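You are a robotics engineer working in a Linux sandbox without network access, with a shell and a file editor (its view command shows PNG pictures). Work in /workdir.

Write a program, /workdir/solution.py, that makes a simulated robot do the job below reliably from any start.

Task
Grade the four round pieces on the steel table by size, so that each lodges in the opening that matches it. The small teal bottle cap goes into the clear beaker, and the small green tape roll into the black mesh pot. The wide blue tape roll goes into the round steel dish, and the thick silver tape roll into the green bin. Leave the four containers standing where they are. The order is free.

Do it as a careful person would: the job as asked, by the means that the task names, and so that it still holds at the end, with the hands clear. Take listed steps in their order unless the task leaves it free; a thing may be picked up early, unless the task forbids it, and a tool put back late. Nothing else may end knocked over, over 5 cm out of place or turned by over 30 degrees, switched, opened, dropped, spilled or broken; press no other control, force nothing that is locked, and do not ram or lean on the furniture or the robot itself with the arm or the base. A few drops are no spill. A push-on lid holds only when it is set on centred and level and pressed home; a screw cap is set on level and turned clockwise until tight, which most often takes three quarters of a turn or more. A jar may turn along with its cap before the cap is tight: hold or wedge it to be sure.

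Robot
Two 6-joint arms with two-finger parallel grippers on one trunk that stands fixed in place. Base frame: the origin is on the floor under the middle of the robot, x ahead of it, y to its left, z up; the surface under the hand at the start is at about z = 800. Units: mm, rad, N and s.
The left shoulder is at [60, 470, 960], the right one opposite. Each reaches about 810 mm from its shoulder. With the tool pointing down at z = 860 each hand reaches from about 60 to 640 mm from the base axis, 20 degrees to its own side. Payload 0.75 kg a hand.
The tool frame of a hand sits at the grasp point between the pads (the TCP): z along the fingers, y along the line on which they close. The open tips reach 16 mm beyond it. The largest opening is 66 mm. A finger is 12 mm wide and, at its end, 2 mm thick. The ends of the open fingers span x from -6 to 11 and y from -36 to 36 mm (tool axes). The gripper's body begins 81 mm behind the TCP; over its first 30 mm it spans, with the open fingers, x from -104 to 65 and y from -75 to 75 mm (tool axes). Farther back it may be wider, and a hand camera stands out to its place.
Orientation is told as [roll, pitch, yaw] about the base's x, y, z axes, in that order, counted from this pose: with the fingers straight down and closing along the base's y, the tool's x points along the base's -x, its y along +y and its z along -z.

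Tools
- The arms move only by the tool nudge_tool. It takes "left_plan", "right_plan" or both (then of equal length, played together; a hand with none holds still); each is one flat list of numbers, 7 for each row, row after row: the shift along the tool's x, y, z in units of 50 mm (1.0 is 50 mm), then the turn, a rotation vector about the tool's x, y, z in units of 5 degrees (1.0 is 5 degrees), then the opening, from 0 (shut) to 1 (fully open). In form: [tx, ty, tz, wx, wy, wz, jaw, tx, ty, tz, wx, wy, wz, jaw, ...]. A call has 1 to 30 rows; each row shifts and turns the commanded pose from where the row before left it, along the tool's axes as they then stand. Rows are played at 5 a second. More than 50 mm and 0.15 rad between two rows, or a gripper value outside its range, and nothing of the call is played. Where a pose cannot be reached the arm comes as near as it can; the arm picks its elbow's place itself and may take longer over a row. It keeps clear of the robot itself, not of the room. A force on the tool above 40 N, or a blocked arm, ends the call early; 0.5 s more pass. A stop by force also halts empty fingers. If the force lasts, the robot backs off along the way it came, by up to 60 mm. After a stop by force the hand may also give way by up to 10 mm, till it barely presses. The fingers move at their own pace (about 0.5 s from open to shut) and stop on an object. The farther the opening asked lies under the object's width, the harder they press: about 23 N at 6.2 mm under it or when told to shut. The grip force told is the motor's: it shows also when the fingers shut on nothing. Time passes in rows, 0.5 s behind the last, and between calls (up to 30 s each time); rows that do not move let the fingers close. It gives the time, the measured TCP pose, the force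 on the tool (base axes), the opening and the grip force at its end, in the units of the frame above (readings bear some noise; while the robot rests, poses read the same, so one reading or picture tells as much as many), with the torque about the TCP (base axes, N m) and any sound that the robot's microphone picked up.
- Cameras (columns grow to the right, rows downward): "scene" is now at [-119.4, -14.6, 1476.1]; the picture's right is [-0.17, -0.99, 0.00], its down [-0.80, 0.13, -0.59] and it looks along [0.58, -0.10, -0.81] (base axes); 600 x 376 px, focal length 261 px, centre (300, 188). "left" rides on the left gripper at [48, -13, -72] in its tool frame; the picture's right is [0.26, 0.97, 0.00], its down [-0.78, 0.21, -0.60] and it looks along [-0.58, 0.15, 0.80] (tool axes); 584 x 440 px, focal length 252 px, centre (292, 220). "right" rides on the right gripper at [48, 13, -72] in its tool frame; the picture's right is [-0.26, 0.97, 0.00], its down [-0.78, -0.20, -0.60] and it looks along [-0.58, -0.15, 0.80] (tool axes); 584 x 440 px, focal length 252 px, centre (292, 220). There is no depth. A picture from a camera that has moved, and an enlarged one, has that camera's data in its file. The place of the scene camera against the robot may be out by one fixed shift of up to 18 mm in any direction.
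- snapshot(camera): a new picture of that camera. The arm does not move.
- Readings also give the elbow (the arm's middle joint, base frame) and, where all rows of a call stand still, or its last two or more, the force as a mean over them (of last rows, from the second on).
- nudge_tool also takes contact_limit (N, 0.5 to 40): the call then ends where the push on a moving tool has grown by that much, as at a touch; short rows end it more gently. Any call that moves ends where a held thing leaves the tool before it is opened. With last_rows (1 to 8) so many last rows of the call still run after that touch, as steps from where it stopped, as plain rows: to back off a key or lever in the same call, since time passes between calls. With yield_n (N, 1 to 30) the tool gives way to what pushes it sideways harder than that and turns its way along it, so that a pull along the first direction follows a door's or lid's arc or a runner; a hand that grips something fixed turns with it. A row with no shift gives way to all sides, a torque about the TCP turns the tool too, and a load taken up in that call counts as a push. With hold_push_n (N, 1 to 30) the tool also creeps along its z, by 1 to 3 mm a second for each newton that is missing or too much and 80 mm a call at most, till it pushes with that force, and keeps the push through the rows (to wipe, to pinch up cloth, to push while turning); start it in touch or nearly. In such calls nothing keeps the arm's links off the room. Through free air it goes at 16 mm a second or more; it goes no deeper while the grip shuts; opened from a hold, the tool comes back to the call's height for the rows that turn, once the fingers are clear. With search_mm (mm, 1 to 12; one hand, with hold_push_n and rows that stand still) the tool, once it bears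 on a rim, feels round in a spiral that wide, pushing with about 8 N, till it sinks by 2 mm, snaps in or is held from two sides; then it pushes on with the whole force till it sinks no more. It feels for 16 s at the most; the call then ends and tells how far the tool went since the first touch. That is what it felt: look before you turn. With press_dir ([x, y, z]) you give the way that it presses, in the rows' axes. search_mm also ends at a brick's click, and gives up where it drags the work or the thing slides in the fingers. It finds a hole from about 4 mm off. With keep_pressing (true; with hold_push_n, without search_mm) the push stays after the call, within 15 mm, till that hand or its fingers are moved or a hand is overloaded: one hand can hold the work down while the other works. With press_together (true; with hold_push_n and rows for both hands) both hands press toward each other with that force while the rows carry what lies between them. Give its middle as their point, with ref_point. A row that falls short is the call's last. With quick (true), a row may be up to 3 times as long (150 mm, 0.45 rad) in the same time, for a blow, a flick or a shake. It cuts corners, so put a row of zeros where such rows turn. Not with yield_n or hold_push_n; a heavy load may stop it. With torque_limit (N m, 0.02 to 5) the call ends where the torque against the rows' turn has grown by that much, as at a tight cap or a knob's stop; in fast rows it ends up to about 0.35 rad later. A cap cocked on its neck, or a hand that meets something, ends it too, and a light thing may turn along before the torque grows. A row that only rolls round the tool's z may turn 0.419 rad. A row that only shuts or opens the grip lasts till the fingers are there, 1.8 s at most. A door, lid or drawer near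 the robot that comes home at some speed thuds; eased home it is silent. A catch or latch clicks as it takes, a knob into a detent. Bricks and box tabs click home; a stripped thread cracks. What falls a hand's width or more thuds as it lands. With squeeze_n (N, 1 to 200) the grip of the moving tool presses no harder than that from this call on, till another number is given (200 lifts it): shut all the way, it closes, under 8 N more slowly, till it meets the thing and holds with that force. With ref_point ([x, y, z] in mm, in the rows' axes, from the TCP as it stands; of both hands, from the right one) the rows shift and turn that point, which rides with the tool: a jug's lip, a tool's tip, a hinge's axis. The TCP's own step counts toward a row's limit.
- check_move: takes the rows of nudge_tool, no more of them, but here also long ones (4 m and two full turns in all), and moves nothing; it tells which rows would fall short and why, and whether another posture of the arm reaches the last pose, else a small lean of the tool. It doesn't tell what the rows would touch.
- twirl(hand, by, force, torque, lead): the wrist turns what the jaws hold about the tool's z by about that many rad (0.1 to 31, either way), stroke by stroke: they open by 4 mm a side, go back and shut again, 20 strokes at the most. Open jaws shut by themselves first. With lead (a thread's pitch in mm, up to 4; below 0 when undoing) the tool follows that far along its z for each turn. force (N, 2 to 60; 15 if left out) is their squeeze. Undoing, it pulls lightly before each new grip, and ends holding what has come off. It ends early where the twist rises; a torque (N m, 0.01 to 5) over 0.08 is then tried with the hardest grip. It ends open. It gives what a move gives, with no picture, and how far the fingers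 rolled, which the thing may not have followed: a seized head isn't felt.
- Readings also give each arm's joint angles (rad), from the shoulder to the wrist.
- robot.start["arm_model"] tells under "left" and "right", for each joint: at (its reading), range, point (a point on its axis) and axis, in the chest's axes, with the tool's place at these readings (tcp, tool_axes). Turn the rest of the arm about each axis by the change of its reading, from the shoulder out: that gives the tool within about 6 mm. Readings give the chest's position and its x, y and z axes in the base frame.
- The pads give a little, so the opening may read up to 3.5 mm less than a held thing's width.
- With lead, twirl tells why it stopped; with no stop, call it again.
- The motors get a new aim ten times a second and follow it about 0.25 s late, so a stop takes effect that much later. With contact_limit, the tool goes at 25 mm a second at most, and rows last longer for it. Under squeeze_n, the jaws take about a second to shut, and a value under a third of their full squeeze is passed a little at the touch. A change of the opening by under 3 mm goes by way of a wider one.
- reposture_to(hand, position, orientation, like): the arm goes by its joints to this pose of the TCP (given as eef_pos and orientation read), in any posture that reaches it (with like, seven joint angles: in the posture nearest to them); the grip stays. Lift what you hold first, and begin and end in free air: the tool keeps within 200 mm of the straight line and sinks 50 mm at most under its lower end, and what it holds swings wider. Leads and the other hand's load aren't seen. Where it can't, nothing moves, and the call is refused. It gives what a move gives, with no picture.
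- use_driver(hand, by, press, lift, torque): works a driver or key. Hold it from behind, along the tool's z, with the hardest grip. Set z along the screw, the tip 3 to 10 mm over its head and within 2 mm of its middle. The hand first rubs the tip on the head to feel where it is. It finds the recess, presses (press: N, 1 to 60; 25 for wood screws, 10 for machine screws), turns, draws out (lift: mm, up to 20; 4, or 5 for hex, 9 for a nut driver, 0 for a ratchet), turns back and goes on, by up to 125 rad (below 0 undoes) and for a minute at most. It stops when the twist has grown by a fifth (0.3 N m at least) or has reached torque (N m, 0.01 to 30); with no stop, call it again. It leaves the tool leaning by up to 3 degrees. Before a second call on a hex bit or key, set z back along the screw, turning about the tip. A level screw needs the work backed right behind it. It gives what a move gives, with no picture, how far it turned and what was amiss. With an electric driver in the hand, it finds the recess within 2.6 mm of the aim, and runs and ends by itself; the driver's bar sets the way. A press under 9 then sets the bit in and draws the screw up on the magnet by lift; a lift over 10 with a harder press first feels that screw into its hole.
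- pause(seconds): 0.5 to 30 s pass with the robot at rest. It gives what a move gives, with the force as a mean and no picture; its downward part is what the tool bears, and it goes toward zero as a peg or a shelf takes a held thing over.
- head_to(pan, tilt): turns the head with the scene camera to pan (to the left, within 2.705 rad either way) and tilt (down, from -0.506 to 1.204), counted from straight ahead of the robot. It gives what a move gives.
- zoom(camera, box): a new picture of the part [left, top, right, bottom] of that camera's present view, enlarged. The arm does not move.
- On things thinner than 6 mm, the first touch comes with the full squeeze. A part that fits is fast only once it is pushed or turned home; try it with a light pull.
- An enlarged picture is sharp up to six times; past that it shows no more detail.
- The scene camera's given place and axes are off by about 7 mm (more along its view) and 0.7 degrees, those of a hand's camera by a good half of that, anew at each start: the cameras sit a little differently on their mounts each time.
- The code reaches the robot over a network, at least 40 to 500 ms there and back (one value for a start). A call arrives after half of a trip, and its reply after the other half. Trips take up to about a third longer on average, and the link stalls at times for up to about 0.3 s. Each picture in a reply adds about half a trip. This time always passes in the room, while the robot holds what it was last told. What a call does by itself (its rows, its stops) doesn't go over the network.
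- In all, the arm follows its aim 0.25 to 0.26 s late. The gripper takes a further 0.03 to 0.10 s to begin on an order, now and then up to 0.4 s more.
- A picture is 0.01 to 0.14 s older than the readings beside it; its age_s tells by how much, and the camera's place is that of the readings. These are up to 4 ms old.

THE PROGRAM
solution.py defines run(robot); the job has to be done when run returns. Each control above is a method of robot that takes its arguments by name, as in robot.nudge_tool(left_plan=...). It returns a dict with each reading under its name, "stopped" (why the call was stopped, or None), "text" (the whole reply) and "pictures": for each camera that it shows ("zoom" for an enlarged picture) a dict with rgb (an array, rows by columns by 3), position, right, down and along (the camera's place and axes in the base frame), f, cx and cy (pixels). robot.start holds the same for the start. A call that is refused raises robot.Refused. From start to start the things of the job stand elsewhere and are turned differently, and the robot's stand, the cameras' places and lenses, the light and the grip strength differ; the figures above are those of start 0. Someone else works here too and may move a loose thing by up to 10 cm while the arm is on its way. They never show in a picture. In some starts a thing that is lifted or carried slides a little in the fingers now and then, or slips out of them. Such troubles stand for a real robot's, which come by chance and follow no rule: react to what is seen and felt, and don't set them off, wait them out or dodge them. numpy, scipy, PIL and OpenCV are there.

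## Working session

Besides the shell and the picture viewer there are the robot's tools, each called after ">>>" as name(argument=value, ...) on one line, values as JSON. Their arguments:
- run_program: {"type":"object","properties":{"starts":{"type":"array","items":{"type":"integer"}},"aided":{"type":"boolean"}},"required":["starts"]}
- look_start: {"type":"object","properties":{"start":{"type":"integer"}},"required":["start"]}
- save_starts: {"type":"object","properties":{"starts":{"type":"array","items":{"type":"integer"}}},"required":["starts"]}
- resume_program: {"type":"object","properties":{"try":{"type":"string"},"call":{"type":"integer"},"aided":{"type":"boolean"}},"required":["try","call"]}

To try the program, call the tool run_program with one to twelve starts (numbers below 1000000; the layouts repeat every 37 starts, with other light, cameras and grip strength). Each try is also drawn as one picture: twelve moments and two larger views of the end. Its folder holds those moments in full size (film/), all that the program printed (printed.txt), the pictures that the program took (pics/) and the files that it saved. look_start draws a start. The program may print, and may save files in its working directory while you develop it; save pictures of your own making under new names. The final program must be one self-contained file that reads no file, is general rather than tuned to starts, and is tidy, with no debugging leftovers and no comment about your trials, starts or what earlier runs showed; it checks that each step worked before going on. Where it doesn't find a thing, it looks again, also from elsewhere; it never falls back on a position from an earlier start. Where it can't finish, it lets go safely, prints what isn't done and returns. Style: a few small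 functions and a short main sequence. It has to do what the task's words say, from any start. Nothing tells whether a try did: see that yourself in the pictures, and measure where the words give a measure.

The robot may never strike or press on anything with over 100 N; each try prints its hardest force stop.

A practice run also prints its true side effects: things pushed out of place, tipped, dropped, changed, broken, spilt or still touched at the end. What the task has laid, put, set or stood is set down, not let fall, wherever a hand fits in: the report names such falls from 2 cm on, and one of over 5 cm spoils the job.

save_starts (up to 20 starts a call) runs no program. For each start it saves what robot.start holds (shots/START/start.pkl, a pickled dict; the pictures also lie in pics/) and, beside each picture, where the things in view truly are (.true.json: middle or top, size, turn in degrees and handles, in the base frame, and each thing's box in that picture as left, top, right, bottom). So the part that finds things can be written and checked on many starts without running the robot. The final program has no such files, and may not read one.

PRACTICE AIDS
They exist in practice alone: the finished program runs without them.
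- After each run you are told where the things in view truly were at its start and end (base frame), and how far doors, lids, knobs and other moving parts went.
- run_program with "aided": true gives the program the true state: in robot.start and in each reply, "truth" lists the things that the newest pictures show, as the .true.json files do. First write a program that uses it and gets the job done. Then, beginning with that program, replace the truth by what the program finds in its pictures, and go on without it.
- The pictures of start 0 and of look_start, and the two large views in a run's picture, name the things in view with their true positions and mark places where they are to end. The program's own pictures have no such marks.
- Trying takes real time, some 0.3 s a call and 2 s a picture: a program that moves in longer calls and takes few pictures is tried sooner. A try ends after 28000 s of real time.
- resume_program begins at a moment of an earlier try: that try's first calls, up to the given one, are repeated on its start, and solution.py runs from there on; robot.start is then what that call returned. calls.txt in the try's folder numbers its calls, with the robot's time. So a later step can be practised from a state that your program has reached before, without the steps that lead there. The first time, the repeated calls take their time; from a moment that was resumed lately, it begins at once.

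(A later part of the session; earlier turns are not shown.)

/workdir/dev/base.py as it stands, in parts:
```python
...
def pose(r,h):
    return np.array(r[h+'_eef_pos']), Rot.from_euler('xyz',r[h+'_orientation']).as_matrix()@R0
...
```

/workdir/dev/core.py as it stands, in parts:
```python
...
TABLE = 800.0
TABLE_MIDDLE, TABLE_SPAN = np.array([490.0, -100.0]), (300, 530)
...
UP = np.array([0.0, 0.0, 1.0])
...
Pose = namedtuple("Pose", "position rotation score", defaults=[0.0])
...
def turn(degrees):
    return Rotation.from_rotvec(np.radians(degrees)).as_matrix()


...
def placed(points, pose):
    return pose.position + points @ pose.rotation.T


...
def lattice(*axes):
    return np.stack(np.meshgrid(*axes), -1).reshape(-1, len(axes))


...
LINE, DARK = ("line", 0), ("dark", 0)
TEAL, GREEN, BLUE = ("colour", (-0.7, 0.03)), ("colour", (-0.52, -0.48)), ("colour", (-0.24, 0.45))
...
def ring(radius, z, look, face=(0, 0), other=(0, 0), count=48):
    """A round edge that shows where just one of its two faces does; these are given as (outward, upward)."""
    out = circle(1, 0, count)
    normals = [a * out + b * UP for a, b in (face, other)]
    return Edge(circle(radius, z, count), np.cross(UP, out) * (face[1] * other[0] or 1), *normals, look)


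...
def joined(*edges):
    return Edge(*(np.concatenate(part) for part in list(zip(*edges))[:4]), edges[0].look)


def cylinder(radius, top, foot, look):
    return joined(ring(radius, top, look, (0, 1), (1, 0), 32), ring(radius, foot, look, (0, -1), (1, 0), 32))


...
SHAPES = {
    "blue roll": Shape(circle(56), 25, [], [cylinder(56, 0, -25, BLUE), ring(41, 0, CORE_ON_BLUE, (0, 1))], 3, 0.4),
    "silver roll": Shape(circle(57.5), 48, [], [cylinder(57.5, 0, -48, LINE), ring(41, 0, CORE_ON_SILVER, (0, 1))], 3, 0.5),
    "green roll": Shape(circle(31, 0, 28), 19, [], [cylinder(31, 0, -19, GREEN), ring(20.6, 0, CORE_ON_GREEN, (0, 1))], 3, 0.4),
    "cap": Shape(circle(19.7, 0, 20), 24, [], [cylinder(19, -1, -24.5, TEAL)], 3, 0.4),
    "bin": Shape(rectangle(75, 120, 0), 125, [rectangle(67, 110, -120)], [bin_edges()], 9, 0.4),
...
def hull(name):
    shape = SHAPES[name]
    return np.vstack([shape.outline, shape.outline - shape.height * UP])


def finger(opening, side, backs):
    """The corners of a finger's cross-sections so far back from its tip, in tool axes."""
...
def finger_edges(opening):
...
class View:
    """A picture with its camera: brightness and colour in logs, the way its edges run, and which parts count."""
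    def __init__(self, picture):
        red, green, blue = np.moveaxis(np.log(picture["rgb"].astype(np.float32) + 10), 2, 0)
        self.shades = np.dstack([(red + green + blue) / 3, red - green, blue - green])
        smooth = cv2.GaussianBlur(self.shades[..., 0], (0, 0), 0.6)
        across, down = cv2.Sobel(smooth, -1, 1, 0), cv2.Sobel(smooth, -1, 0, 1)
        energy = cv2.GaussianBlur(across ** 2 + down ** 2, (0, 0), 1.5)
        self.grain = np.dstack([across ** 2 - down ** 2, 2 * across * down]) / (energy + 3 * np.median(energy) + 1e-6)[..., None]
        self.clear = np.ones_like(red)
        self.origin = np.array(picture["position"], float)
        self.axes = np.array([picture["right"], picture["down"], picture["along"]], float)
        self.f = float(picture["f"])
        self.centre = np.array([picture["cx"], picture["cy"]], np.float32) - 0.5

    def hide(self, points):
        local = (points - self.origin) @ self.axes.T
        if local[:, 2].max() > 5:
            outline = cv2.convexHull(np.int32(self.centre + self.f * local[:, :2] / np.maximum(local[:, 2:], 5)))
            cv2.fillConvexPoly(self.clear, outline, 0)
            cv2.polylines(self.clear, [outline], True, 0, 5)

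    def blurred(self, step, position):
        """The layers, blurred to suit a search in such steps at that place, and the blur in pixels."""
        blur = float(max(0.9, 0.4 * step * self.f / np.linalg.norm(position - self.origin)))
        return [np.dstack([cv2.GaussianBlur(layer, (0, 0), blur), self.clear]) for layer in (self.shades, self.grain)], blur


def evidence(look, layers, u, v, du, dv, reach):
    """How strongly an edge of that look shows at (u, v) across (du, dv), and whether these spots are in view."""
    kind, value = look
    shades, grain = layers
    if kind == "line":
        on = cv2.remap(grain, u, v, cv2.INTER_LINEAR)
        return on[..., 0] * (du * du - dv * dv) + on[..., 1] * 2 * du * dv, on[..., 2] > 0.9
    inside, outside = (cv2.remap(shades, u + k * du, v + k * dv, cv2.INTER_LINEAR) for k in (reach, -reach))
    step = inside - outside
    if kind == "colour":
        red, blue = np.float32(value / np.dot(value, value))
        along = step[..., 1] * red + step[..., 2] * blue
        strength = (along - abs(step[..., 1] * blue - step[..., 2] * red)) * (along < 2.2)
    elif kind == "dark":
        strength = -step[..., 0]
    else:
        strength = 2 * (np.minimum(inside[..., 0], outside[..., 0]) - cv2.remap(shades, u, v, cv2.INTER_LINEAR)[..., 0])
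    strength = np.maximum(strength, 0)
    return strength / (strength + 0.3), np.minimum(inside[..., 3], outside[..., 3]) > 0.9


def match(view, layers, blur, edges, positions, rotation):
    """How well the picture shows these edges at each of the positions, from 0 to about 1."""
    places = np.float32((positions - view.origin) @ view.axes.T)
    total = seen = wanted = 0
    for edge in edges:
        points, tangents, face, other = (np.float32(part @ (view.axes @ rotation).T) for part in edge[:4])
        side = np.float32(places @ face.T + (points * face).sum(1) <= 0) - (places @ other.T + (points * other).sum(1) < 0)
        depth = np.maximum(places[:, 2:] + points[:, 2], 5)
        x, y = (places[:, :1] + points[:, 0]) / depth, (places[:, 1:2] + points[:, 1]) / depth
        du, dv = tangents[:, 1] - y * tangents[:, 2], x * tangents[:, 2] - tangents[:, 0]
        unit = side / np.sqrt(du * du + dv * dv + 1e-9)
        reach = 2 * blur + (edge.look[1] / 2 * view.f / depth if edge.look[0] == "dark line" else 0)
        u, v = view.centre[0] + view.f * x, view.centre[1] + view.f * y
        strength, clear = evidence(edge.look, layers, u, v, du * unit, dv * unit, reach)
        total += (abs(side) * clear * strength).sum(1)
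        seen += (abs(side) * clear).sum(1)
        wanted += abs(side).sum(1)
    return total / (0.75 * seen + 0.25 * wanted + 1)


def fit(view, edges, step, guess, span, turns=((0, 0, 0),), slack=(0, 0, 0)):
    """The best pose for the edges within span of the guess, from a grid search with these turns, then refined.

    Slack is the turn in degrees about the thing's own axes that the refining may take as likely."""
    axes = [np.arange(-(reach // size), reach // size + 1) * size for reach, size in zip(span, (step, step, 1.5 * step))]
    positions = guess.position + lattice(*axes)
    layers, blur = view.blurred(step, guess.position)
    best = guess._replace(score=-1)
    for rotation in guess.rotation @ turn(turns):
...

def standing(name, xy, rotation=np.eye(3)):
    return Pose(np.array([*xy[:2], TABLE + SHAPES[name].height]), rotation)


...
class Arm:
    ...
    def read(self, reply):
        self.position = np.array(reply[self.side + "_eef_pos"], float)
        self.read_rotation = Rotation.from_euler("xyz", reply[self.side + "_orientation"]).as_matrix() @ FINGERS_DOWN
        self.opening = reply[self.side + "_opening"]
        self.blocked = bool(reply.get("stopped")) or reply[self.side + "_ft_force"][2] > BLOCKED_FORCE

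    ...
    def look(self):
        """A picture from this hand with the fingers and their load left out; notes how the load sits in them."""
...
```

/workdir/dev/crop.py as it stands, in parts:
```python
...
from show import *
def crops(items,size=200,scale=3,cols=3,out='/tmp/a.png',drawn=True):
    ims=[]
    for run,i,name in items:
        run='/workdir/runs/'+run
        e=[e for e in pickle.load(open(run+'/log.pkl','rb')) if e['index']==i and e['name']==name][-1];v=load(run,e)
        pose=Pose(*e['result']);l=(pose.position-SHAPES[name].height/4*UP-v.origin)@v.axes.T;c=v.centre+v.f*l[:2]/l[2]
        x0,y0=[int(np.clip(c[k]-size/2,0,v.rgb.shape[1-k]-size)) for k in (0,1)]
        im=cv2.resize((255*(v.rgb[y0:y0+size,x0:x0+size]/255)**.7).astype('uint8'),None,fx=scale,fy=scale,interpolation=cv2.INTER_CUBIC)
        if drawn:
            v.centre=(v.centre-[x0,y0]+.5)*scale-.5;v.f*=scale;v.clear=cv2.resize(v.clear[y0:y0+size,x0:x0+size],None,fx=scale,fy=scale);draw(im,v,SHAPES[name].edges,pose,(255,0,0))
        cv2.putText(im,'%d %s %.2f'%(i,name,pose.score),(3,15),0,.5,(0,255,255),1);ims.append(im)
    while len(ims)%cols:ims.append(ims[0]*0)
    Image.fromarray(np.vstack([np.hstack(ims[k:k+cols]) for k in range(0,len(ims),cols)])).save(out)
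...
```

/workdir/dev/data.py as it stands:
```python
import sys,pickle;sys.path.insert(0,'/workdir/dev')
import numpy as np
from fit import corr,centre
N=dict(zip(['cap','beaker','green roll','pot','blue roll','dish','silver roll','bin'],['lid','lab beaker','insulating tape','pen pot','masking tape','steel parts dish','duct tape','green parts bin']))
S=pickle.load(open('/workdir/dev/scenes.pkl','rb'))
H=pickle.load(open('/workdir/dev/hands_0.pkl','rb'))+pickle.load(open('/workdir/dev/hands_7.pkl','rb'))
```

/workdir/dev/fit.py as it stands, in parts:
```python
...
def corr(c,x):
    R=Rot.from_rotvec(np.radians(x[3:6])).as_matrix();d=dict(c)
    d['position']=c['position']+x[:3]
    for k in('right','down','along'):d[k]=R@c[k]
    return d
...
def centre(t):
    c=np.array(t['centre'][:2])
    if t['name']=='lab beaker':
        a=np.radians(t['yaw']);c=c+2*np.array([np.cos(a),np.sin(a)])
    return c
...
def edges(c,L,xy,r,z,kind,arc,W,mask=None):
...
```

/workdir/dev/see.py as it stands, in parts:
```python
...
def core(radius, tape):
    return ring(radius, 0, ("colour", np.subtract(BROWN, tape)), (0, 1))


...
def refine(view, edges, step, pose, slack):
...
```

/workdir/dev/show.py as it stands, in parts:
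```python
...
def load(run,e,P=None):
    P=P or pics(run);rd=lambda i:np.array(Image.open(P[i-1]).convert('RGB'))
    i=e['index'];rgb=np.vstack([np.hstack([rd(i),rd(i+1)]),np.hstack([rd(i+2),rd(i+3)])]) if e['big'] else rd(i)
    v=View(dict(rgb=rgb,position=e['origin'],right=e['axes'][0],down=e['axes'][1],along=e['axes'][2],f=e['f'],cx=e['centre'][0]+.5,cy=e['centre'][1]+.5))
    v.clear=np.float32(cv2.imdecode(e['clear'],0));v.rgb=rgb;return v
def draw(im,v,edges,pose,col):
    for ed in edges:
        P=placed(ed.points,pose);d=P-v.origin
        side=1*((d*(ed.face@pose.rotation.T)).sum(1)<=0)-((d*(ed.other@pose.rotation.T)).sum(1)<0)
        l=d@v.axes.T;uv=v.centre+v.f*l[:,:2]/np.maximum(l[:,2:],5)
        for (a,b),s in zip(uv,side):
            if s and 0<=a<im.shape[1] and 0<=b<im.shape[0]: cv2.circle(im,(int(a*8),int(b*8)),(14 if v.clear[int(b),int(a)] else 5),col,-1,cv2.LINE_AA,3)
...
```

```bash
cd /workdir/dev; cp core.py core_v1.py; python3 - <<'E'
s=open('core.py').read()
s=s.replace('''def cylinder(radius, top, foot, look):
    return joined(ring(radius, top, look, (0, 1), (1, 0), 32), ring(radius, foot, look, (0, -1), (1, 0), 32))
''','''def cylinder(radius, top, foot, look, side=1):
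    """The outline of a cylinder, or with side -1 of a hole."""
    return joined(ring(radius, top, look, (0, 1), (side, 0), 32), ring(radius, foot, look, (0, -1), (side, 0), 32))
''')
open('core.py','w').write(s)
E
cat > t_hand2.py <<'E'
import sys,pickle,time
from core import *
import core
from data import N,H,S,corr,centre
from base import pose
st={s:pickle.load(open(f'/workdir/shots/{s}/start.pkl','rb')) for s in (0,1,2,7,10,14)}
def tool(s,h,c):
    p,R=pose(st[s],h);c0=st[s]['pictures'][h];A0=np.array([c0[k] for k in('right','down','along')]);A=np.array([c[k] for k in('right','down','along')])
    R1=A.T@A0@R;return Pose(c['position']-R1@R.T@(c0['position']-p),R1)
def project(v,P):
    l=(P-v.origin)@v.axes.T;return v.centre+v.f*l[:2]/l[2]
C={}
def cases(n):
    if n in C:return C[n]
    out=[]
    for s,h,e,x in H:
        t=[t for t in e['truth'] if t['name']==N[n]]
        if e['tag']!=N[n] or not t:continue
        c=e['cam'];v=View(c);f=fit(v,finger_edges(66),1.5,tool(s,h,c),(12,12,12))
        for sd in(-1,1):v.hide(placed(finger(66,sd,[0,57,68]),f))
        vc=View(corr(c,x));P=np.r_[centre(t[0]),TABLE+SHAPES[n].height];Q=v.origin+v.axes.T@vc.axes@(P-vc.origin)
        if 0<project(v,Q)[1]<440:out.append((s,v,Pose(Q,v.axes.T@vc.axes@turn(UP*t[0]['yaw']*(n=='bin')))))
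    C[n]=out;return out
def hand(n,edges,label='',verbose=False):
    rng=np.random.default_rng(0);out=[]
    for s,v,Q in cases(n):
        g=Q._replace(position=Q.position+rng.uniform(-1,1,3)*[15,15,8])
        f=fit(v,edges,SHAPES[n].step,g,(24,24,16))
        b=max(fit(v,edges,SHAPES[n].step,Q._replace(position=Q.position+d),(18,18,12)).score for d in ([55,0,0],[0,55,0],[0,-55,0]))
        out.append(np.r_[f.score,b,f.position-Q.position,np.linalg.norm(Q.position-v.origin)])
        if verbose:print(s,out[-1].round(2))
    out=np.array(out);near=out[:,5]<np.median(out[:,5])
    print(n,label,len(out),'score min %.2f mean %.2f false %.2f'%(out[:,0].min(),out[:,0].mean(),out[:,1].max()),'| near',out[near,2:5].mean(0).round(1),out[near,2:5].std(0).round(1),'| far',out[~near,2:5].mean(0).round(1),out[~near,2:5].std(0).round(1))
V={}
def scene(n,edges,label=''):
    out=[]
    for s,(c,tr,x) in S.items():
        if s not in V:V[s]=View(c),View(corr(c,x))
        v,vc=V[s];t=[t for t in tr if t['name']==N[n]][0];P=np.r_[centre(t),TABLE+SHAPES[n].height]
        ray=v.axes.T@np.r_[(project(vc,P)-v.centre)/v.f,1];Q=v.origin+ray*(P[2]-v.origin[2])/ray[2]
        v.clear[:]=1;f=fit(v,edges,SHAPES[n].step,Pose(Q,np.eye(3)),(15,15,0));r=f.position-v.origin;e=v.origin+r*(P[2]-v.origin[2])/r[2]-Q
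        v.hide(placed(hull(n),f));b=fit(v,edges,SHAPES[n].step,standing(n,TABLE_MIDDLE),(*TABLE_SPAN,0))
        out.append(np.r_[f.score,b.score,e[:2]])
    out=np.array(out);print(n,label,'scene min %.2f mean %.2f false %.2f'%(out[:,0].min(),out[:,0].mean(),out[:,1].max()),out[:,2:].mean(0).round(1),out[:,2:].std(0).round(1))
E
cat > /tmp/t1.py <<'E'
import sys;sys.path.insert(0,'/workdir/dev')
from t_hand2 import *
for n in('green roll','blue roll','beaker'):hand(n,SHAPES[n].edges)
V1={'old':SHAPES['cap'].edges,
 'teal+line':[cylinder(19.5,-2,-24,TEAL),cylinder(19.5,-2,-24,LINE)],
 'teal+dark':[cylinder(19.5,-2,-24,TEAL),cylinder(19.5,-2,-24,DARK)],
 'all':[cylinder(19.5,-2,-24,k) for k in(TEAL,DARK,LINE)],
 'paleteal+line':[cylinder(19.5,-2,-24,("colour",(-0.45,0.02))),cylinder(19.5,-2,-24,LINE)]}
for k,e in V1.items():hand('cap',e,k)
V2={'old':SHAPES['pot'].edges,
 'rim':[cylinder(41.3,-1,-4,DARK),cylinder(37.5,-1,-4,DARK,-1)],
 'rim+base':[cylinder(41.3,-1,-4,DARK),cylinder(37.5,-1,-4,DARK,-1),cylinder(41,-90,-96,DARK)],
 'rim+line':[cylinder(41.3,-1,-4,DARK),cylinder(41.3,-1,-4,LINE),cylinder(37.5,-1,-4,DARK,-1)],
 'rim+line+base':[cylinder(41.3,-1,-4,DARK),cylinder(41.3,-1,-4,LINE),cylinder(37.5,-1,-4,DARK,-1),cylinder(41,-90,-96,DARK)]}
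for k,e in V2.items():hand('pot',e,k)
E
time python3 /tmp/t1.py
```

```text
green roll  11 score min 0.60 mean 0.65 false 0.10 | near [-0.2 -0.1  0.6] [0.2 0.1 0.3] | far [-0.2 -0.5  1. ] [0.7 1.4 3.1]
blue roll  12 score min 0.61 mean 0.69 false 0.61 | near [-0.   0.1  0.3] [0.  0.  0.1] | far [-0.   0.1  0.6] [0.3 0.3 0.7]
beaker  12 score min 0.57 mean 0.67 false 0.26 | near [0.  0.1 0.2] [0.6 0.5 0.7] | far [ 0.5 -0.1 -0.4] [0.7 0.4 0.9]
cap old 8 score min 0.46 mean 0.57 false 0.56 | near [ 3.2 -1.8 -4.9] [2.9 5.5 4.8] | far [ 1.  -1.1 -6. ] [1.1 2.2 4.4]
cap teal+line 8 score min 0.54 mean 0.72 false 0.15 | near [ 2.2 -2.8 -3.4] [2.1 4.6 3.9] | far [  3.2  -2.7 -14.7] [1.6 4.6 9. ]
cap teal+dark 8 score min 0.42 mean 0.47 false 0.37 | near [ 3.9 -2.3 -5.8] [2.8 5.9 4.6] | far [ 0.5  0.8 -2.9] [1.6 0.9 5.8]
cap all 8 score min 0.45 mean 0.59 false 0.48 | near [ 2.3 -2.9 -3.4] [2.2 4.8 4.1] | far [  2.1  -1.2 -10. ] [ 2.   3.7 10.5]
cap paleteal+line 8 score min 0.57 mean 0.76 false 0.16 | near [ 2.5 -2.3 -3.7] [1.8 4.7 3.4] | far [  3.2  -3.  -15.2] [1.6 4.8 9.1]
pot old 12 score min 0.46 mean 0.60 false 0.34 | near [-1.8  0.   1.9] [1.7 0.6 2.4] | far [ 0.9 -0.1  2.7] [2.3 0.8 4.6]
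pot rim 12 score min 0.52 mean 0.59 false 0.36 | near [-1.4  0.3 -1.3] [1.4 0.4 1.7] | far [ 0.5 -0.1  1.4] [2.3 0.8 3.7]
pot rim+base 12 score min 0.47 mean 0.57 false 0.29 | near [-1.5  0.2 -1.2] [1.4 0.3 1.8] | far [ 0.8 -0.1  0.9] [2.2 0.7 3.3]
pot rim+line 12 score min 0.62 mean 0.74 false 0.36 | near [-1.   0.5 -1. ] [1.4 0.3 1.5] | far [1.5 0.5 0.9] [2.1 0.8 3.3]
pot rim+line+base 12 score min 0.60 mean 0.68 false 0.30 | near [-1.   0.5 -0.9] [1.4 0.2 1.4] | far [1.5 0.5 0.8] [2.1 0.8 3.3]
real	0m28.998s
user	0m31.947s
sys	0m1.150s
```

```bash
cd /workdir/dev; cat >> t_hand2.py <<'E'
def overlay(n,edges,size=100,scale=4,cols=4,out='/tmp/a.png'):
    from show import draw
    from PIL import Image
    import copy
    rng=np.random.default_rng(0);ims=[]
    for s,v,Q in cases(n):
        g=Q._replace(position=Q.position+rng.uniform(-1,1,3)*[15,15,8]);f=fit(v,edges,SHAPES[n].step,g,(24,24,16))
        c=project(v,Q.position-SHAPES[n].height/3*UP);sh=v.shades;rgb=np.dstack([sh[...,0]+(2*sh[...,1]-sh[...,2])/3,sh[...,0]-(sh[...,1]+sh[...,2])/3,sh[...,0]+(2*sh[...,2]-sh[...,1])/3]);rgb=np.clip(np.exp(rgb)-10,0,255)
        x0,y0=[int(np.clip(c[k]-size/2,0,rgb.shape[1-k]-size)) for k in (0,1)]
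        im=cv2.resize((255*(rgb[y0:y0+size,x0:x0+size]/255)**.8).astype('uint8'),None,fx=scale,fy=scale,interpolation=cv2.INTER_CUBIC)
        w=copy.copy(v);w.centre=(v.centre-[x0,y0]+.5)*scale-.5;w.f=v.f*scale;w.clear=cv2.resize(v.clear[y0:y0+size,x0:x0+size],None,fx=scale,fy=scale);draw(im,w,edges,f,(255,0,0));draw(im,w,edges[:1],Q,(255,255,0))
        cv2.putText(im,'%d %.2f %s'%(s,f.score,(f.position-Q.position).round(0)),(3,15),0,.5,(0,0,255),1);ims.append(im)
    while len(ims)%cols:ims.append(ims[0]*0)
    Image.fromarray(np.vstack([np.hstack(ims[k:k+cols]) for k in range(0,len(ims),cols)])).save(out)
E
cat > /tmp/t1.py <<'E'
import sys;sys.path.insert(0,'/workdir/dev')
from t_hand2 import *
overlay('cap',[cylinder(19.5,-2,-24,TEAL),cylinder(19.5,-2,-24,LINE)],112,4)
E
python3 /tmp/t1.py
```

```text
(no output)
```

View /tmp/a.png

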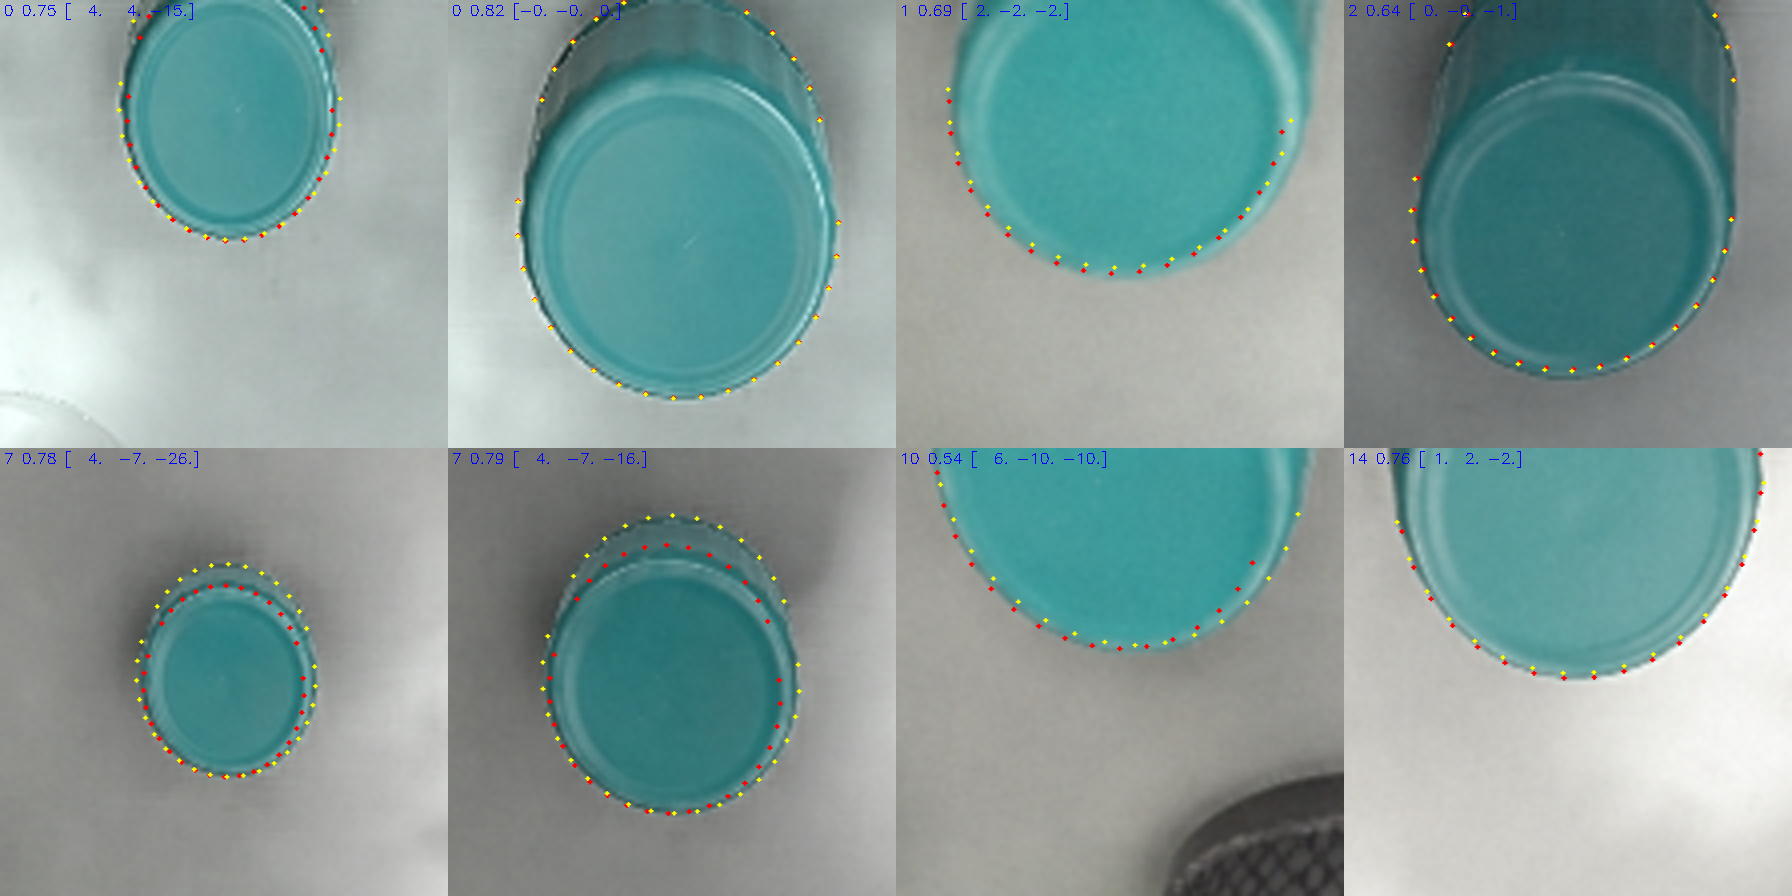

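```bash
cd /workdir/dev; cat > /tmp/t1.py <<'E'
import sys;sys.path.insert(0,'/workdir/dev')
from t_hand2 import *
ev0=core.evidence
def ev(look,layers,u,v,du,dv,reach):
    if look[0]!='patch':return ev0(look,layers,u,v,du,dv,reach)
    shades=layers[0];inside,outside=(cv2.remap(shades,u+k*du,v+k*dv,cv2.INTER_LINEAR) for k in(reach,-reach))
    w=np.median(shades[::8,::8,1]);a=np.maximum(w-inside[...,1],0);b=np.maximum(w-outside[...,1],0)
    k=look[1];return np.maximum(a/(a+k)-b/(b+k),0),np.minimum(inside[...,3],outside[...,3])>0.9
core.evidence=ev
V1={}
for r in(17,18):
  V1['top%d'%r]=[cylinder(19.5,-2,-24,TEAL),cylinder(19.5,-2,-24,LINE),ring(r,0,LINE,count=32)]
for k in(.1,.2):
  V1['patch%.1f'%k]=[cylinder(19.5,-2,-24,('patch',k))]
  V1['patch%.1f+line'%k]=[cylinder(19.5,-2,-24,('patch',k)),cylinder(19.5,-2,-24,LINE)]
V1['teal+top']=[cylinder(19.5,-2,-24,TEAL),ring(17.5,0,LINE,count=32)]
V1['teal+dark+top']=[cylinder(19.5,-2,-24,TEAL),cylinder(19.5,-2,-24,DARK),ring(17.5,0,LINE,count=32)]
for k,e in V1.items():hand('cap',e,k)
E
time python3 /tmp/t1.py
```

```text
cap top17 8 score min 0.48 mean 0.69 false 0.27 | near [-0.5  1.8  1.2] [2.  1.4 3.2] | far [ 0.4 -0.9 -1.4] [0.9 0.4 2.7]
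cap top18 8 score min 0.54 mean 0.75 false 0.26 | near [ 0.3 -0.7 -0.1] [0.4 1.3 1.3] | far [ 2.3 -1.4 -8.3] [0.9 2.4 4. ]
cap patch0.1 8 score min 0.53 mean 0.60 false 0.48 | near [-1.4  1.8  3.8] [2.  2.2 3.2] | far [-0.8  1.1  5.9] [0.1 1.1 2.6]
cap patch0.1+line 8 score min 0.48 mean 0.67 false 0.17 | near [-0.7  1.5  2.3] [1.5 1.8 2.8] | far [0.2 0.6 1.3] [0.3 0.3 2. ]
cap patch0.2 8 score min 0.44 mean 0.51 false 0.37 | near [-1.   1.5  2.9] [1.3 1.7 2.5] | far [-0.5  0.8  3.8] [0.1 0.7 1.5]
cap patch0.2+line 8 score min 0.45 mean 0.64 false 0.15 | near [0.3 0.3 0.4] [0.9 1.2 1.5] | far [ 0.5  0.3 -0.3] [0.3 0.3 1.7]
cap teal+top 8 score min 0.56 mean 0.72 false 0.29 | near [-0.7  1.8  1.9] [2.4 1.9 4. ] | far [-0.1 -0.9 -0.3] [0.8 1.2 2. ]
cap teal+dark+top 8 score min 0.44 mean 0.59 false 0.24 | near [-0.6  1.6  1.8] [2.2 1.6 3.5] | far [-0.4 -0.2 -1.1] [0.7 1.1 2.5]
real	0m11.109s
user	0m11.139s
sys	0m0.196s
```

```bash
cd /workdir/dev; python3 - <<'E'
s=open('core.py').read()
a=s.index('def fit(');b=s.index('def standing(')
s=s[:a]+'''def fit(view, edges, step, guess, span, yaws=(0,), slack=(8, 8, 8, 0, 0, 0)):
    """The best pose for the edges within span of the guess, from a grid search with these yaws, then refined.

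    Slack is the shift, and the turn in degrees about the thing's own axes, that the refining may take as likely."""
    axes = [np.arange(-(reach // size), reach // size + 1) * size for reach, size in zip(span, (step, step, 1.5 * step))]
    positions = guess.position + lattice(*axes)
    layers, blur = view.blurred(step, guess.position)
    best = guess._replace(score=-1)
    for rotation in guess.rotation @ turn(np.outer(yaws, UP)):
        for part in np.array_split(positions, len(positions) // 2000 + 1):
            scores = match(view, layers, blur, edges, part, rotation)
            if scores.max() > best.score:
                best = Pose(part[scores.argmax()], rotation, scores.max())
    free = np.diag(slack)[np.flatnonzero(slack)]
    amounts, ways = np.zeros(len(free)), np.eye(len(free))
    ways[2, :3] = 2 * (best.position - view.origin) / np.linalg.norm(best.position - view.origin)

    def moved(amounts):
        change = amounts @ free
        return best.position + change[:3], best.rotation @ turn(change[3:])

    def cost(amounts):
        position, rotation = moved(amounts)
        return 0.005 * amounts @ amounts - match(view, layers, blur, edges, position[None], rotation)[0]

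    for size in (step, step / 3):
        layers, blur = view.blurred(size, best.position)
        simplex = amounts + np.vstack([np.zeros(len(free)), ways * size / 8])
        result = minimize(cost, amounts, method="Nelder-Mead", options=dict(initial_simplex=simplex, xatol=0.01, fatol=1e-3))
        amounts = result.x
    return Pose(*moved(amounts), -result.fun)


def locate(view, name, guess, span, any_turn=False, tilt=0, sink=8, share=1.0):
    """Where the thing is near the guess, or None if less than this share of its usual least score shows there."""
    shape = SHAPES[name]
    yaws = [0] if name != "bin" else np.arange(0, 360, 7.5) if any_turn else [-5, 0, 5]
    pose = fit(view, shape.edges, shape.step, guess, span, yaws, (8, 8, sink, tilt, tilt, 5 * (name == "bin")))
    return pose if pose.score > share * shape.least_score else None


'''+s[b:]
open('core.py','w').write(s)
E
cat > /tmp/t1.py <<'E'
import sys;sys.path.insert(0,'/workdir/dev')
from t_hand2 import *
from show import load
L=pickle.load(open('/workdir/runs/006_start0/log.pkl','rb'))
def run6(n,edges,idx):
    for e in L:
        if e['name']==n and e['index'] in idx:
            v=load('/workdir/runs/006_start0',e);g=Pose(*e['guess']);f=fit(v,edges,SHAPES[n].step,g,e['span'],slack=(8,8,8,*e['slack']))
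            print('   ',e['index'],'%.2f'%f.score,f.position.round(1),'old',e['result'][0].round(1))
V1={}
for r in(17.3,17.7):V1['teal+top%.1f'%r]=[cylinder(19.5,-2,-24,TEAL),ring(r,0,LINE,count=32)]
V1['pale+top']=[cylinder(19.5,-2,-24,("colour",(-0.5,0.02))),ring(17.5,0,LINE,count=32)]
for k,e in V1.items():hand('cap',e,k,k[0]=='p');scene('cap',e,k);run6('cap',e,range(82,91))
scene('cap',SHAPES['cap'].edges,'old')
V2={'rim+line':[cylinder(41.3,-1,-4,DARK),cylinder(41.3,-1,-4,LINE),cylinder(37.5,-1,-4,DARK,-1)],
 'rim+line+base':[cylinder(41.3,-1,-4,DARK),cylinder(41.3,-1,-4,LINE),cylinder(37.5,-1,-4,DARK,-1),cylinder(41,-90,-96,DARK)]}
for k,e in V2.items():hand('pot',e,k);scene('pot',e,k);run6('pot',e,[42,43,48,49,50,56,62,63,68,69,70,71,72,73])
E
time python3 /tmp/t1.py
```

```text
cap teal+top17.3 8 score min 0.55 mean 0.71 false 0.29 | near [-0.5  1.4  2.1] [2.3 2.2 4.3] | far [-0.2 -0.4 -0.2] [0.7 1.2 1.7]
cap teal+top17.3 scene min 0.75 mean 0.80 false 0.64 [-0.   0.2] [0.6 1. ]
    82 0.79 [397.  -89.1 824.7] old [399.5 -85.7 814.1]
    83 0.78 [398.  -85.5 826.1] old [402.  -84.2 820.7]
    84 0.72 [398.7 -85.8 830.8] old [402.2 -81.2 819.4]
    85 0.74 [398.4 -84.6 830.7] old [398.4 -84.7 828.3]
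    86 0.74 [398.9 -84.7 830.1] old [399.  -84.7 828.1]
    87 0.63 [500. -96. 982.] old [500.5 -97.  982.3]
    88 0.64 [503.  -77.5 971.5] old [503.1 -77.4 971.7]
    89 0.67 [501.3 -78.1 947.7] old [503.1 -78.7 947.8]
    90 0.65 [504.2 -77.5 932.8] old [505.2 -78.1 933.9]
cap teal+top17.7 8 score min 0.56 mean 0.73 false 0.29 | near [0.  1.4 0.6] [2.3 2.2 4.1] | far [ 0.4 -0.9 -3. ] [0.6 1.3 2. ]
cap teal+top17.7 scene min 0.76 mean 0.83 false 0.63 [-0.2  0.3] [0.5 0.8]
    82 0.79 [397.1 -88.5 822.4] old [399.5 -85.7 814.1]
    83 0.82 [397.7 -85.7 830.6] old [402.  -84.2 820.7]
    84 0.79 [398.6 -85.  829.8] old [402.2 -81.2 819.4]
    85 0.79 [398.9 -84.3 829.4] old [398.4 -84.7 828.3]
    86 0.78 [399.4 -84.4 829. ] old [399.  -84.7 828.1]
    87 0.62 [500.8 -95.4 981. ] old [500.5 -97.  982.3]
    88 0.63 [503.7 -76.9 970.8] old [503.1 -77.4 971.7]
    89 0.68 [502.1 -77.7 947.1] old [503.1 -78.7 947.8]
    90 0.68 [504. -77. 933.] old [505.2 -78.1 933.9]
0 [ 7.7000e-01  1.0000e-01 -2.7000e-01 -1.8000e-01 -3.3400e+00  2.2167e+02]
0 [ 8.300e-01  1.200e-01 -1.550e+00 -9.600e-01  5.190e+00  1.412e+02]
1 [ 7.5000e-01  8.0000e-02 -2.0500e+00  2.1400e+00  4.1400e+00  1.4392e+02]
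2 [ 7.8000e-01  1.3000e-01 -6.5000e-01  1.1800e+00  1.0100e+00  1.4707e+02]
7 [ 8.5000e-01  6.0000e-02  9.5000e-01 -1.8300e+00 -4.0400e+00  2.4723e+02]
7 [ 8.3000e-01  1.0000e-01  4.4000e-01 -1.5400e+00 -8.5000e-01  1.6528e+02]
10 [  0.59   0.3   -1.37   0.21   1.67 136.32]
14 [ 6.7000e-01  9.0000e-02  3.5000e+00  4.3300e+00 -4.9600e+00  1.3595e+02]
cap pale+top 8 score min 0.59 mean 0.76 false 0.30 | near [-0.4  1.4  1.5] [2.2 2.  3.9] | far [ 0.1 -0.6 -1.8] [0.6 1.2 2. ]
cap pale+top scene min 0.79 mean 0.86 false 0.64 [-0.1  0.3] [0.6 0.9]
    82 0.83 [397.2 -88.8 823.3] old [399.5 -85.7 814.1]
    83 0.83 [397.5 -85.7 831.5] old [402.  -84.2 820.7]
    84 0.81 [398.4 -85.2 830.5] old [402.2 -81.2 819.4]
    85 0.81 [398.7 -84.4 830. ] old [398.4 -84.7 828.3]
    86 0.80 [399.2 -84.5 829.4] old [399.  -84.7 828.1]
    87 0.66 [500.3 -95.7 981.7] old [500.5 -97.  982.3]
    88 0.70 [501.8 -76.9 971.9] old [503.1 -77.4 971.7]
    89 0.71 [501.7 -78.  947.5] old [503.1 -78.7 947.8]
    90 0.68 [502.6 -77.8 934.7] old [505.2 -78.1 933.9]
cap old scene min 0.58 mean 0.63 false 0.31 [-0.4  0.6] [0.4 0.5]
pot rim+line 12 score min 0.62 mean 0.74 false 0.37 | near [-1.   0.5 -1. ] [1.4 0.3 1.5] | far [1.5 0.5 0.9] [2.1 0.8 3.3]
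pot rim+line scene min 0.49 mean 0.65 false 0.39 [-0.1  0.4] [1.  0.5]
    42 0.63 [ 604.7 -194.9  897.2] old [ 604.4 -196.4  895.9]
    43 0.57 [ 602.2 -193.3  897.3] old [ 601.3 -191.3  893.6]
    48 0.63 [ 605.4 -194.5  897. ] old [ 606.1 -194.6  893.5]
    49 0.56 [ 602.3 -193.   897.6] old [ 601.2 -191.5  906.1]
    50 0.40 [ 603.3 -193.7  902.5] old [ 603.4 -193.7  900.4]
    56 0.45 [ 601.  -196.1  888.6] old [ 602.  -194.3  906.9]
    62 0.58 [ 602.2 -193.3  897.7] old [ 601.2 -194.8  904. ]
    63 0.57 [ 602.5 -193.2  898.7] old [ 600.7 -192.3  900.9]
    68 0.63 [ 605.  -194.6  897.3] old [ 606.1 -194.4  893.2]
    69 0.58 [ 602.1 -193.2  897.1] old [ 602.9 -193.6  898.6]
    70 0.57 [ 602.5 -193.1  897.3] old [ 603.5 -193.4  896.7]
    71 0.60 [ 602.9 -193.2  898.2] old [ 603.4 -193.9  891. ]
    72 0.61 [ 603.1 -193.4  898.3] old [ 604.  -193.7  898.8]
    73 0.63 [ 603.2 -193.2  897.9] old [ 603.9 -193.6  899.6]
pot rim+line+base 12 score min 0.57 mean 0.68 false 0.30 | near [-1.   0.5 -1.3] [1.4 0.3 2.1] | far [1.4 0.4 0.9] [2.1 0.8 3.3]
pot rim+line+base scene min 0.52 mean 0.65 false 0.35 [0.  0.3] [1.  0.4]
    42 0.57 [ 603.9 -195.   896.2] old [ 604.4 -196.4  895.9]
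    43 0.50 [ 602.2 -193.3  897.2] old [ 601.3 -191.3  893.6]
    48 0.58 [ 605.4 -194.6  897.1] old [ 606.1 -194.6  893.5]
    49 0.50 [ 602.3 -193.   897.6] old [ 601.2 -191.5  906.1]
    50 0.36 [ 603.2 -193.7  902.9] old [ 603.4 -193.7  900.4]
    56 0.42 [ 601.  -196.2  888.8] old [ 602.  -194.3  906.9]
    62 0.51 [ 602.2 -193.3  897.2] old [ 601.2 -194.8  904. ]
    63 0.51 [ 602.5 -193.1  898.5] old [ 600.7 -192.3  900.9]
    68 0.57 [ 605.3 -194.5  897.1] old [ 606.1 -194.4  893.2]
    69 0.52 [ 602.1 -193.2  897.4] old [ 602.9 -193.6  898.6]
    70 0.50 [ 602.6 -193.1  897.4] old [ 603.5 -193.4  896.7]
    71 0.52 [ 603.  -193.2  898.5] old [ 603.4 -193.9  891. ]
    72 0.53 [ 603.1 -193.4  898.3] old [ 604.  -193.7  898.8]
    73 0.56 [ 603.2 -193.2  898.1] old [ 603.9 -193.6  899.6]
real	0m47.435s
user	0m52.054s
sys	0m3.162s
```

```bash
cd /workdir/dev; python3 - <<'E'
s=open('core.py').read()
a=s.index('def fit(');b=s.index('def locate(')
s=s[:a]+'''def refine(view, edges, step, start, slack):
    """The best pose near the start. Slack is the likely shift, and turn in degrees about the thing's own axes."""
    free = np.diag(slack)[np.flatnonzero(slack)]
    amounts, ways = np.zeros(len(free)), np.eye(len(free))
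    ways[2, :3] = 2 * (start.position - view.origin) / np.linalg.norm(start.position - view.origin)

    def moved(amounts):
        change = amounts @ free
        return start.position + change[:3], start.rotation @ turn(change[3:])

    def cost(amounts):
        position, rotation = moved(amounts)
        return 0.005 * amounts @ amounts - match(view, blur, edges, position[None], rotation)[0]

    for size in (step, step / 3):
        blur = view.blur_for(size, start.position)
        simplex = amounts + np.vstack([np.zeros(len(free)), ways * size / 8])
        result = minimize(cost, amounts, method="Nelder-Mead", options=dict(initial_simplex=simplex, xatol=0.01, fatol=1e-3))
        amounts = result.x
    return Pose(*moved(amounts), -result.fun)


def fit(view, edges, step, guess, span, yaws=(0,), slack=(8, 8, 8, 0, 0, 0)):
    """The best pose for the edges within span of the guess: a grid search with these yaws, then refining."""
    xs, ys, zs = (np.arange(-(reach // size), reach // size + 1) * size for reach, size in zip(span, (step, step, 1.5 * step)))
    blur, starts = view.blur_for(step, guess.position), []
    for yaw, z in lattice(yaws, zs):
        positions, rotation = guess.position + lattice(xs, ys, [z]), guess.rotation @ turn(yaw * UP)
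        for part in np.array_split(positions, len(positions) // 2000 + 1):
            scores = match(view, blur, edges, part, rotation)
            starts.append(Pose(part[scores.argmax()], rotation, scores.max()))
    starts.sort(key=lambda pose: -pose.score)
    return max((refine(view, edges, step, start, slack) for start in starts[:4]), key=lambda pose: pose.score)


'''+s[b:]
a=s.index('    def blurred(');b=s.index('def evidence(')
s=s[:a]+'''    def blur_for(self, step, position):
        """The blur in pixels that suits a search in such steps at that place; prepares the layers with it."""
        blur = round(max(0.9, 0.4 * step * self.f / np.linalg.norm(position - self.origin)), 1)
        if blur not in self.layers:
            self.layers[blur] = [np.dstack([cv2.GaussianBlur(layer, (0, 0), blur), self.clear]) for layer in (self.shades, self.grain)]
        return float(blur)


'''+s[b:]
s=s.replace('''        self.clear = np.ones_like(red)
''','''        self.clear, self.layers = np.ones_like(red), {}
''').replace('''            cv2.polylines(self.clear, [outline], True, 0, 5)
''','''            cv2.polylines(self.clear, [outline], True, 0, 5)
            self.layers = {}
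''').replace('def match(view, layers, blur,','def match(view, blur,').replace('evidence(edge.look, layers, u,','evidence(edge.look, view.layers[blur], u,')
open('core.py','w').write(s)
E
sed -i 's/v.clear\[:\]=1;/v.clear[:]=1;v.layers={};/' t_hand2.py
cat > /tmp/t1.py <<'E'
import sys;sys.path.insert(0,'/workdir/dev')
from t_hand2 import *
from show import load
ev0=core.evidence
def ev(look,layers,u,v,du,dv,reach):
    if look[0]!='patch':return ev0(look,layers,u,v,du,dv,reach)
    shades=layers[0];inside,outside=(cv2.remap(shades,u+k*du,v+k*dv,cv2.INTER_LINEAR) for k in(reach,-reach))
    w=np.median(shades[::16,::16,1]);a=np.maximum(w-inside[...,1]-abs(inside[...,2]),0);b=np.maximum(w-outside[...,1],0)
    k=look[1];return np.maximum(a/(a+k)-b/(b+k),0),np.minimum(inside[...,3],outside[...,3])>0.9
core.evidence=ev
L=pickle.load(open('/workdir/runs/006_start0/log.pkl','rb'))
def run6(n,edges,idx):
    o=''
    for e in L:
        if e['name']==n and e['index'] in idx:
            v=load('/workdir/runs/006_start0',e);g=Pose(*e['guess']);f=fit(v,edges,SHAPES[n].step,g,e['span'],slack=(8,8,8,*e['slack']))
            o+=' | %d %.2f %s'%(e['index'],f.score,f.position.round(0))
    print(o)
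V1={}
V1['teal+top16']=[cylinder(19.5,-2,-24,TEAL),ring(17.5,0,LINE,count=16)]
V1['pale+top16']=[cylinder(19.5,-2,-24,("colour",(-0.5,0.02))),ring(17.5,0,LINE,count=16)]
V1['patch+line']=[cylinder(19.5,-2,-24,('patch',.2)),cylinder(19.5,-2,-24,LINE)]
V1['patch+top16']=[cylinder(19.5,-2,-24,('patch',.2)),ring(17.5,0,LINE,count=16)]
for k,e in V1.items():hand('cap',e,k);scene('cap',e,k);run6('cap',e,range(82,91))
V2={'rim+line':[cylinder(41.3,-1,-4,DARK),cylinder(41.3,-1,-4,LINE),cylinder(37.5,-1,-4,DARK,-1)]}
for k,e in V2.items():hand('pot',e,k);scene('pot',e,k);run6('pot',e,[42,43,48,49,50,56,62,63,68,69,70,71,72,73])
E
time python3 /tmp/t1.py
```

```text
cap teal+top16 8 score min 0.53 mean 0.66 false 0.23 | near [0.1 1.1 0.8] [2.2 2.4 3.9] | far [ 0.1 -0.6 -2.4] [0.6 1.2 2.6]
cap teal+top16 scene min 0.70 mean 0.75 false 0.42 [-0.1  0.3] [0.6 0.9]
 | 82 0.73 [397. -89. 822.] | 83 0.71 [398. -85. 825.] | 84 0.66 [399. -85. 826.] | 85 0.67 [399. -84. 830.] | 86 0.70 [399. -85. 829.] | 87 0.61 [500. -96. 982.] | 88 0.63 [502. -77. 972.] | 89 0.60 [503. -78. 947.] | 90 0.60 [505. -78. 933.]
cap pale+top16 8 score min 0.57 mean 0.70 false 0.25 | near [0.1 1.1 1. ] [2.2 2.3 4. ] | far [ 0.1 -0.6 -2.3] [0.6 1.2 2.4]
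cap pale+top16 scene min 0.75 mean 0.79 false 0.42 [-0.1  0.3] [0.6 0.9]
 | 82 0.78 [397. -89. 824.] | 83 0.75 [398. -85. 826.] | 84 0.71 [399. -85. 826.] | 85 0.73 [399. -84. 830.] | 86 0.75 [399. -85. 829.] | 87 0.65 [500. -96. 982.] | 88 0.67 [502. -77. 972.] | 89 0.68 [502. -78. 947.] | 90 0.65 [505. -78. 933.]
cap patch+line 8 score min 0.45 mean 0.65 false 0.15 | near [ 0.8 -0.3 -0.3] [0.9 1.3 1.1] | far [0.4 0.4 0.1] [0.3 0.2 1.6]
cap patch+line scene min 0.75 mean 0.84 false 0.42 [-0.1  0.5] [0.4 0.5]
 | 82 0.71 [396. -90. 830.] | 83 0.75 [399. -85. 826.] | 84 0.73 [399. -85. 827.] | 85 0.70 [400. -84. 827.] | 86 0.70 [400. -84. 828.] | 87 0.72 [501. -97. 984.] | 88 0.74 [502. -78. 974.] | 89 0.77 [502. -79. 949.] | 90 0.75 [505. -79. 936.]
cap patch+top16 8 score min 0.47 mean 0.60 false 0.18 | near [-1.2 -0.4  3.5] [0.9 1.6 1.8] | far [-0.5  0.7  6.2] [0.6 1.4 3. ]
cap patch+top16 scene min 0.61 mean 0.68 false 0.42 [-0.1  0.4] [0.5 0.7]
 | 82 0.67 [396. -90. 833.] | 83 0.65 [397. -86. 831.] | 84 0.63 [398. -85. 830.] | 85 0.64 [399. -84. 830.] | 86 0.66 [399. -85. 829.] | 87 0.62 [499. -97. 984.] | 88 0.63 [500. -78. 974.] | 89 0.64 [500. -79. 950.] | 90 0.61 [504. -79. 935.]
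pot rim+line 12 score min 0.62 mean 0.74 false 0.37 | near [-1.   0.5 -1. ] [1.4 0.3 1.5] | far [1.5 0.5 0.9] [2.1 0.8 3.3]
pot rim+line scene min 0.49 mean 0.65 false 0.39 [-0.1  0.4] [1.1 0.5]
 | 42 0.63 [ 605. -195.  897.] | 43 0.57 [ 602. -193.  897.] | 48 0.63 [ 605. -195.  897.] | 49 0.56 [ 602. -193.  898.] | 50 0.50 [ 602. -193.  896.] | 56 0.55 [ 602. -193.  898.] | 62 0.58 [ 602. -193.  898.] | 63 0.58 [ 602. -193.  898.] | 68 0.63 [ 605. -195.  897.] | 69 0.59 [ 602. -193.  897.] | 70 0.57 [ 603. -193.  897.] | 71 0.61 [ 603. -193.  898.] | 72 0.61 [ 603. -193.  898.] | 73 0.63 [ 603. -193.  898.]
real	0m53.169s
user	0m53.974s
sys	0m3.571s
```

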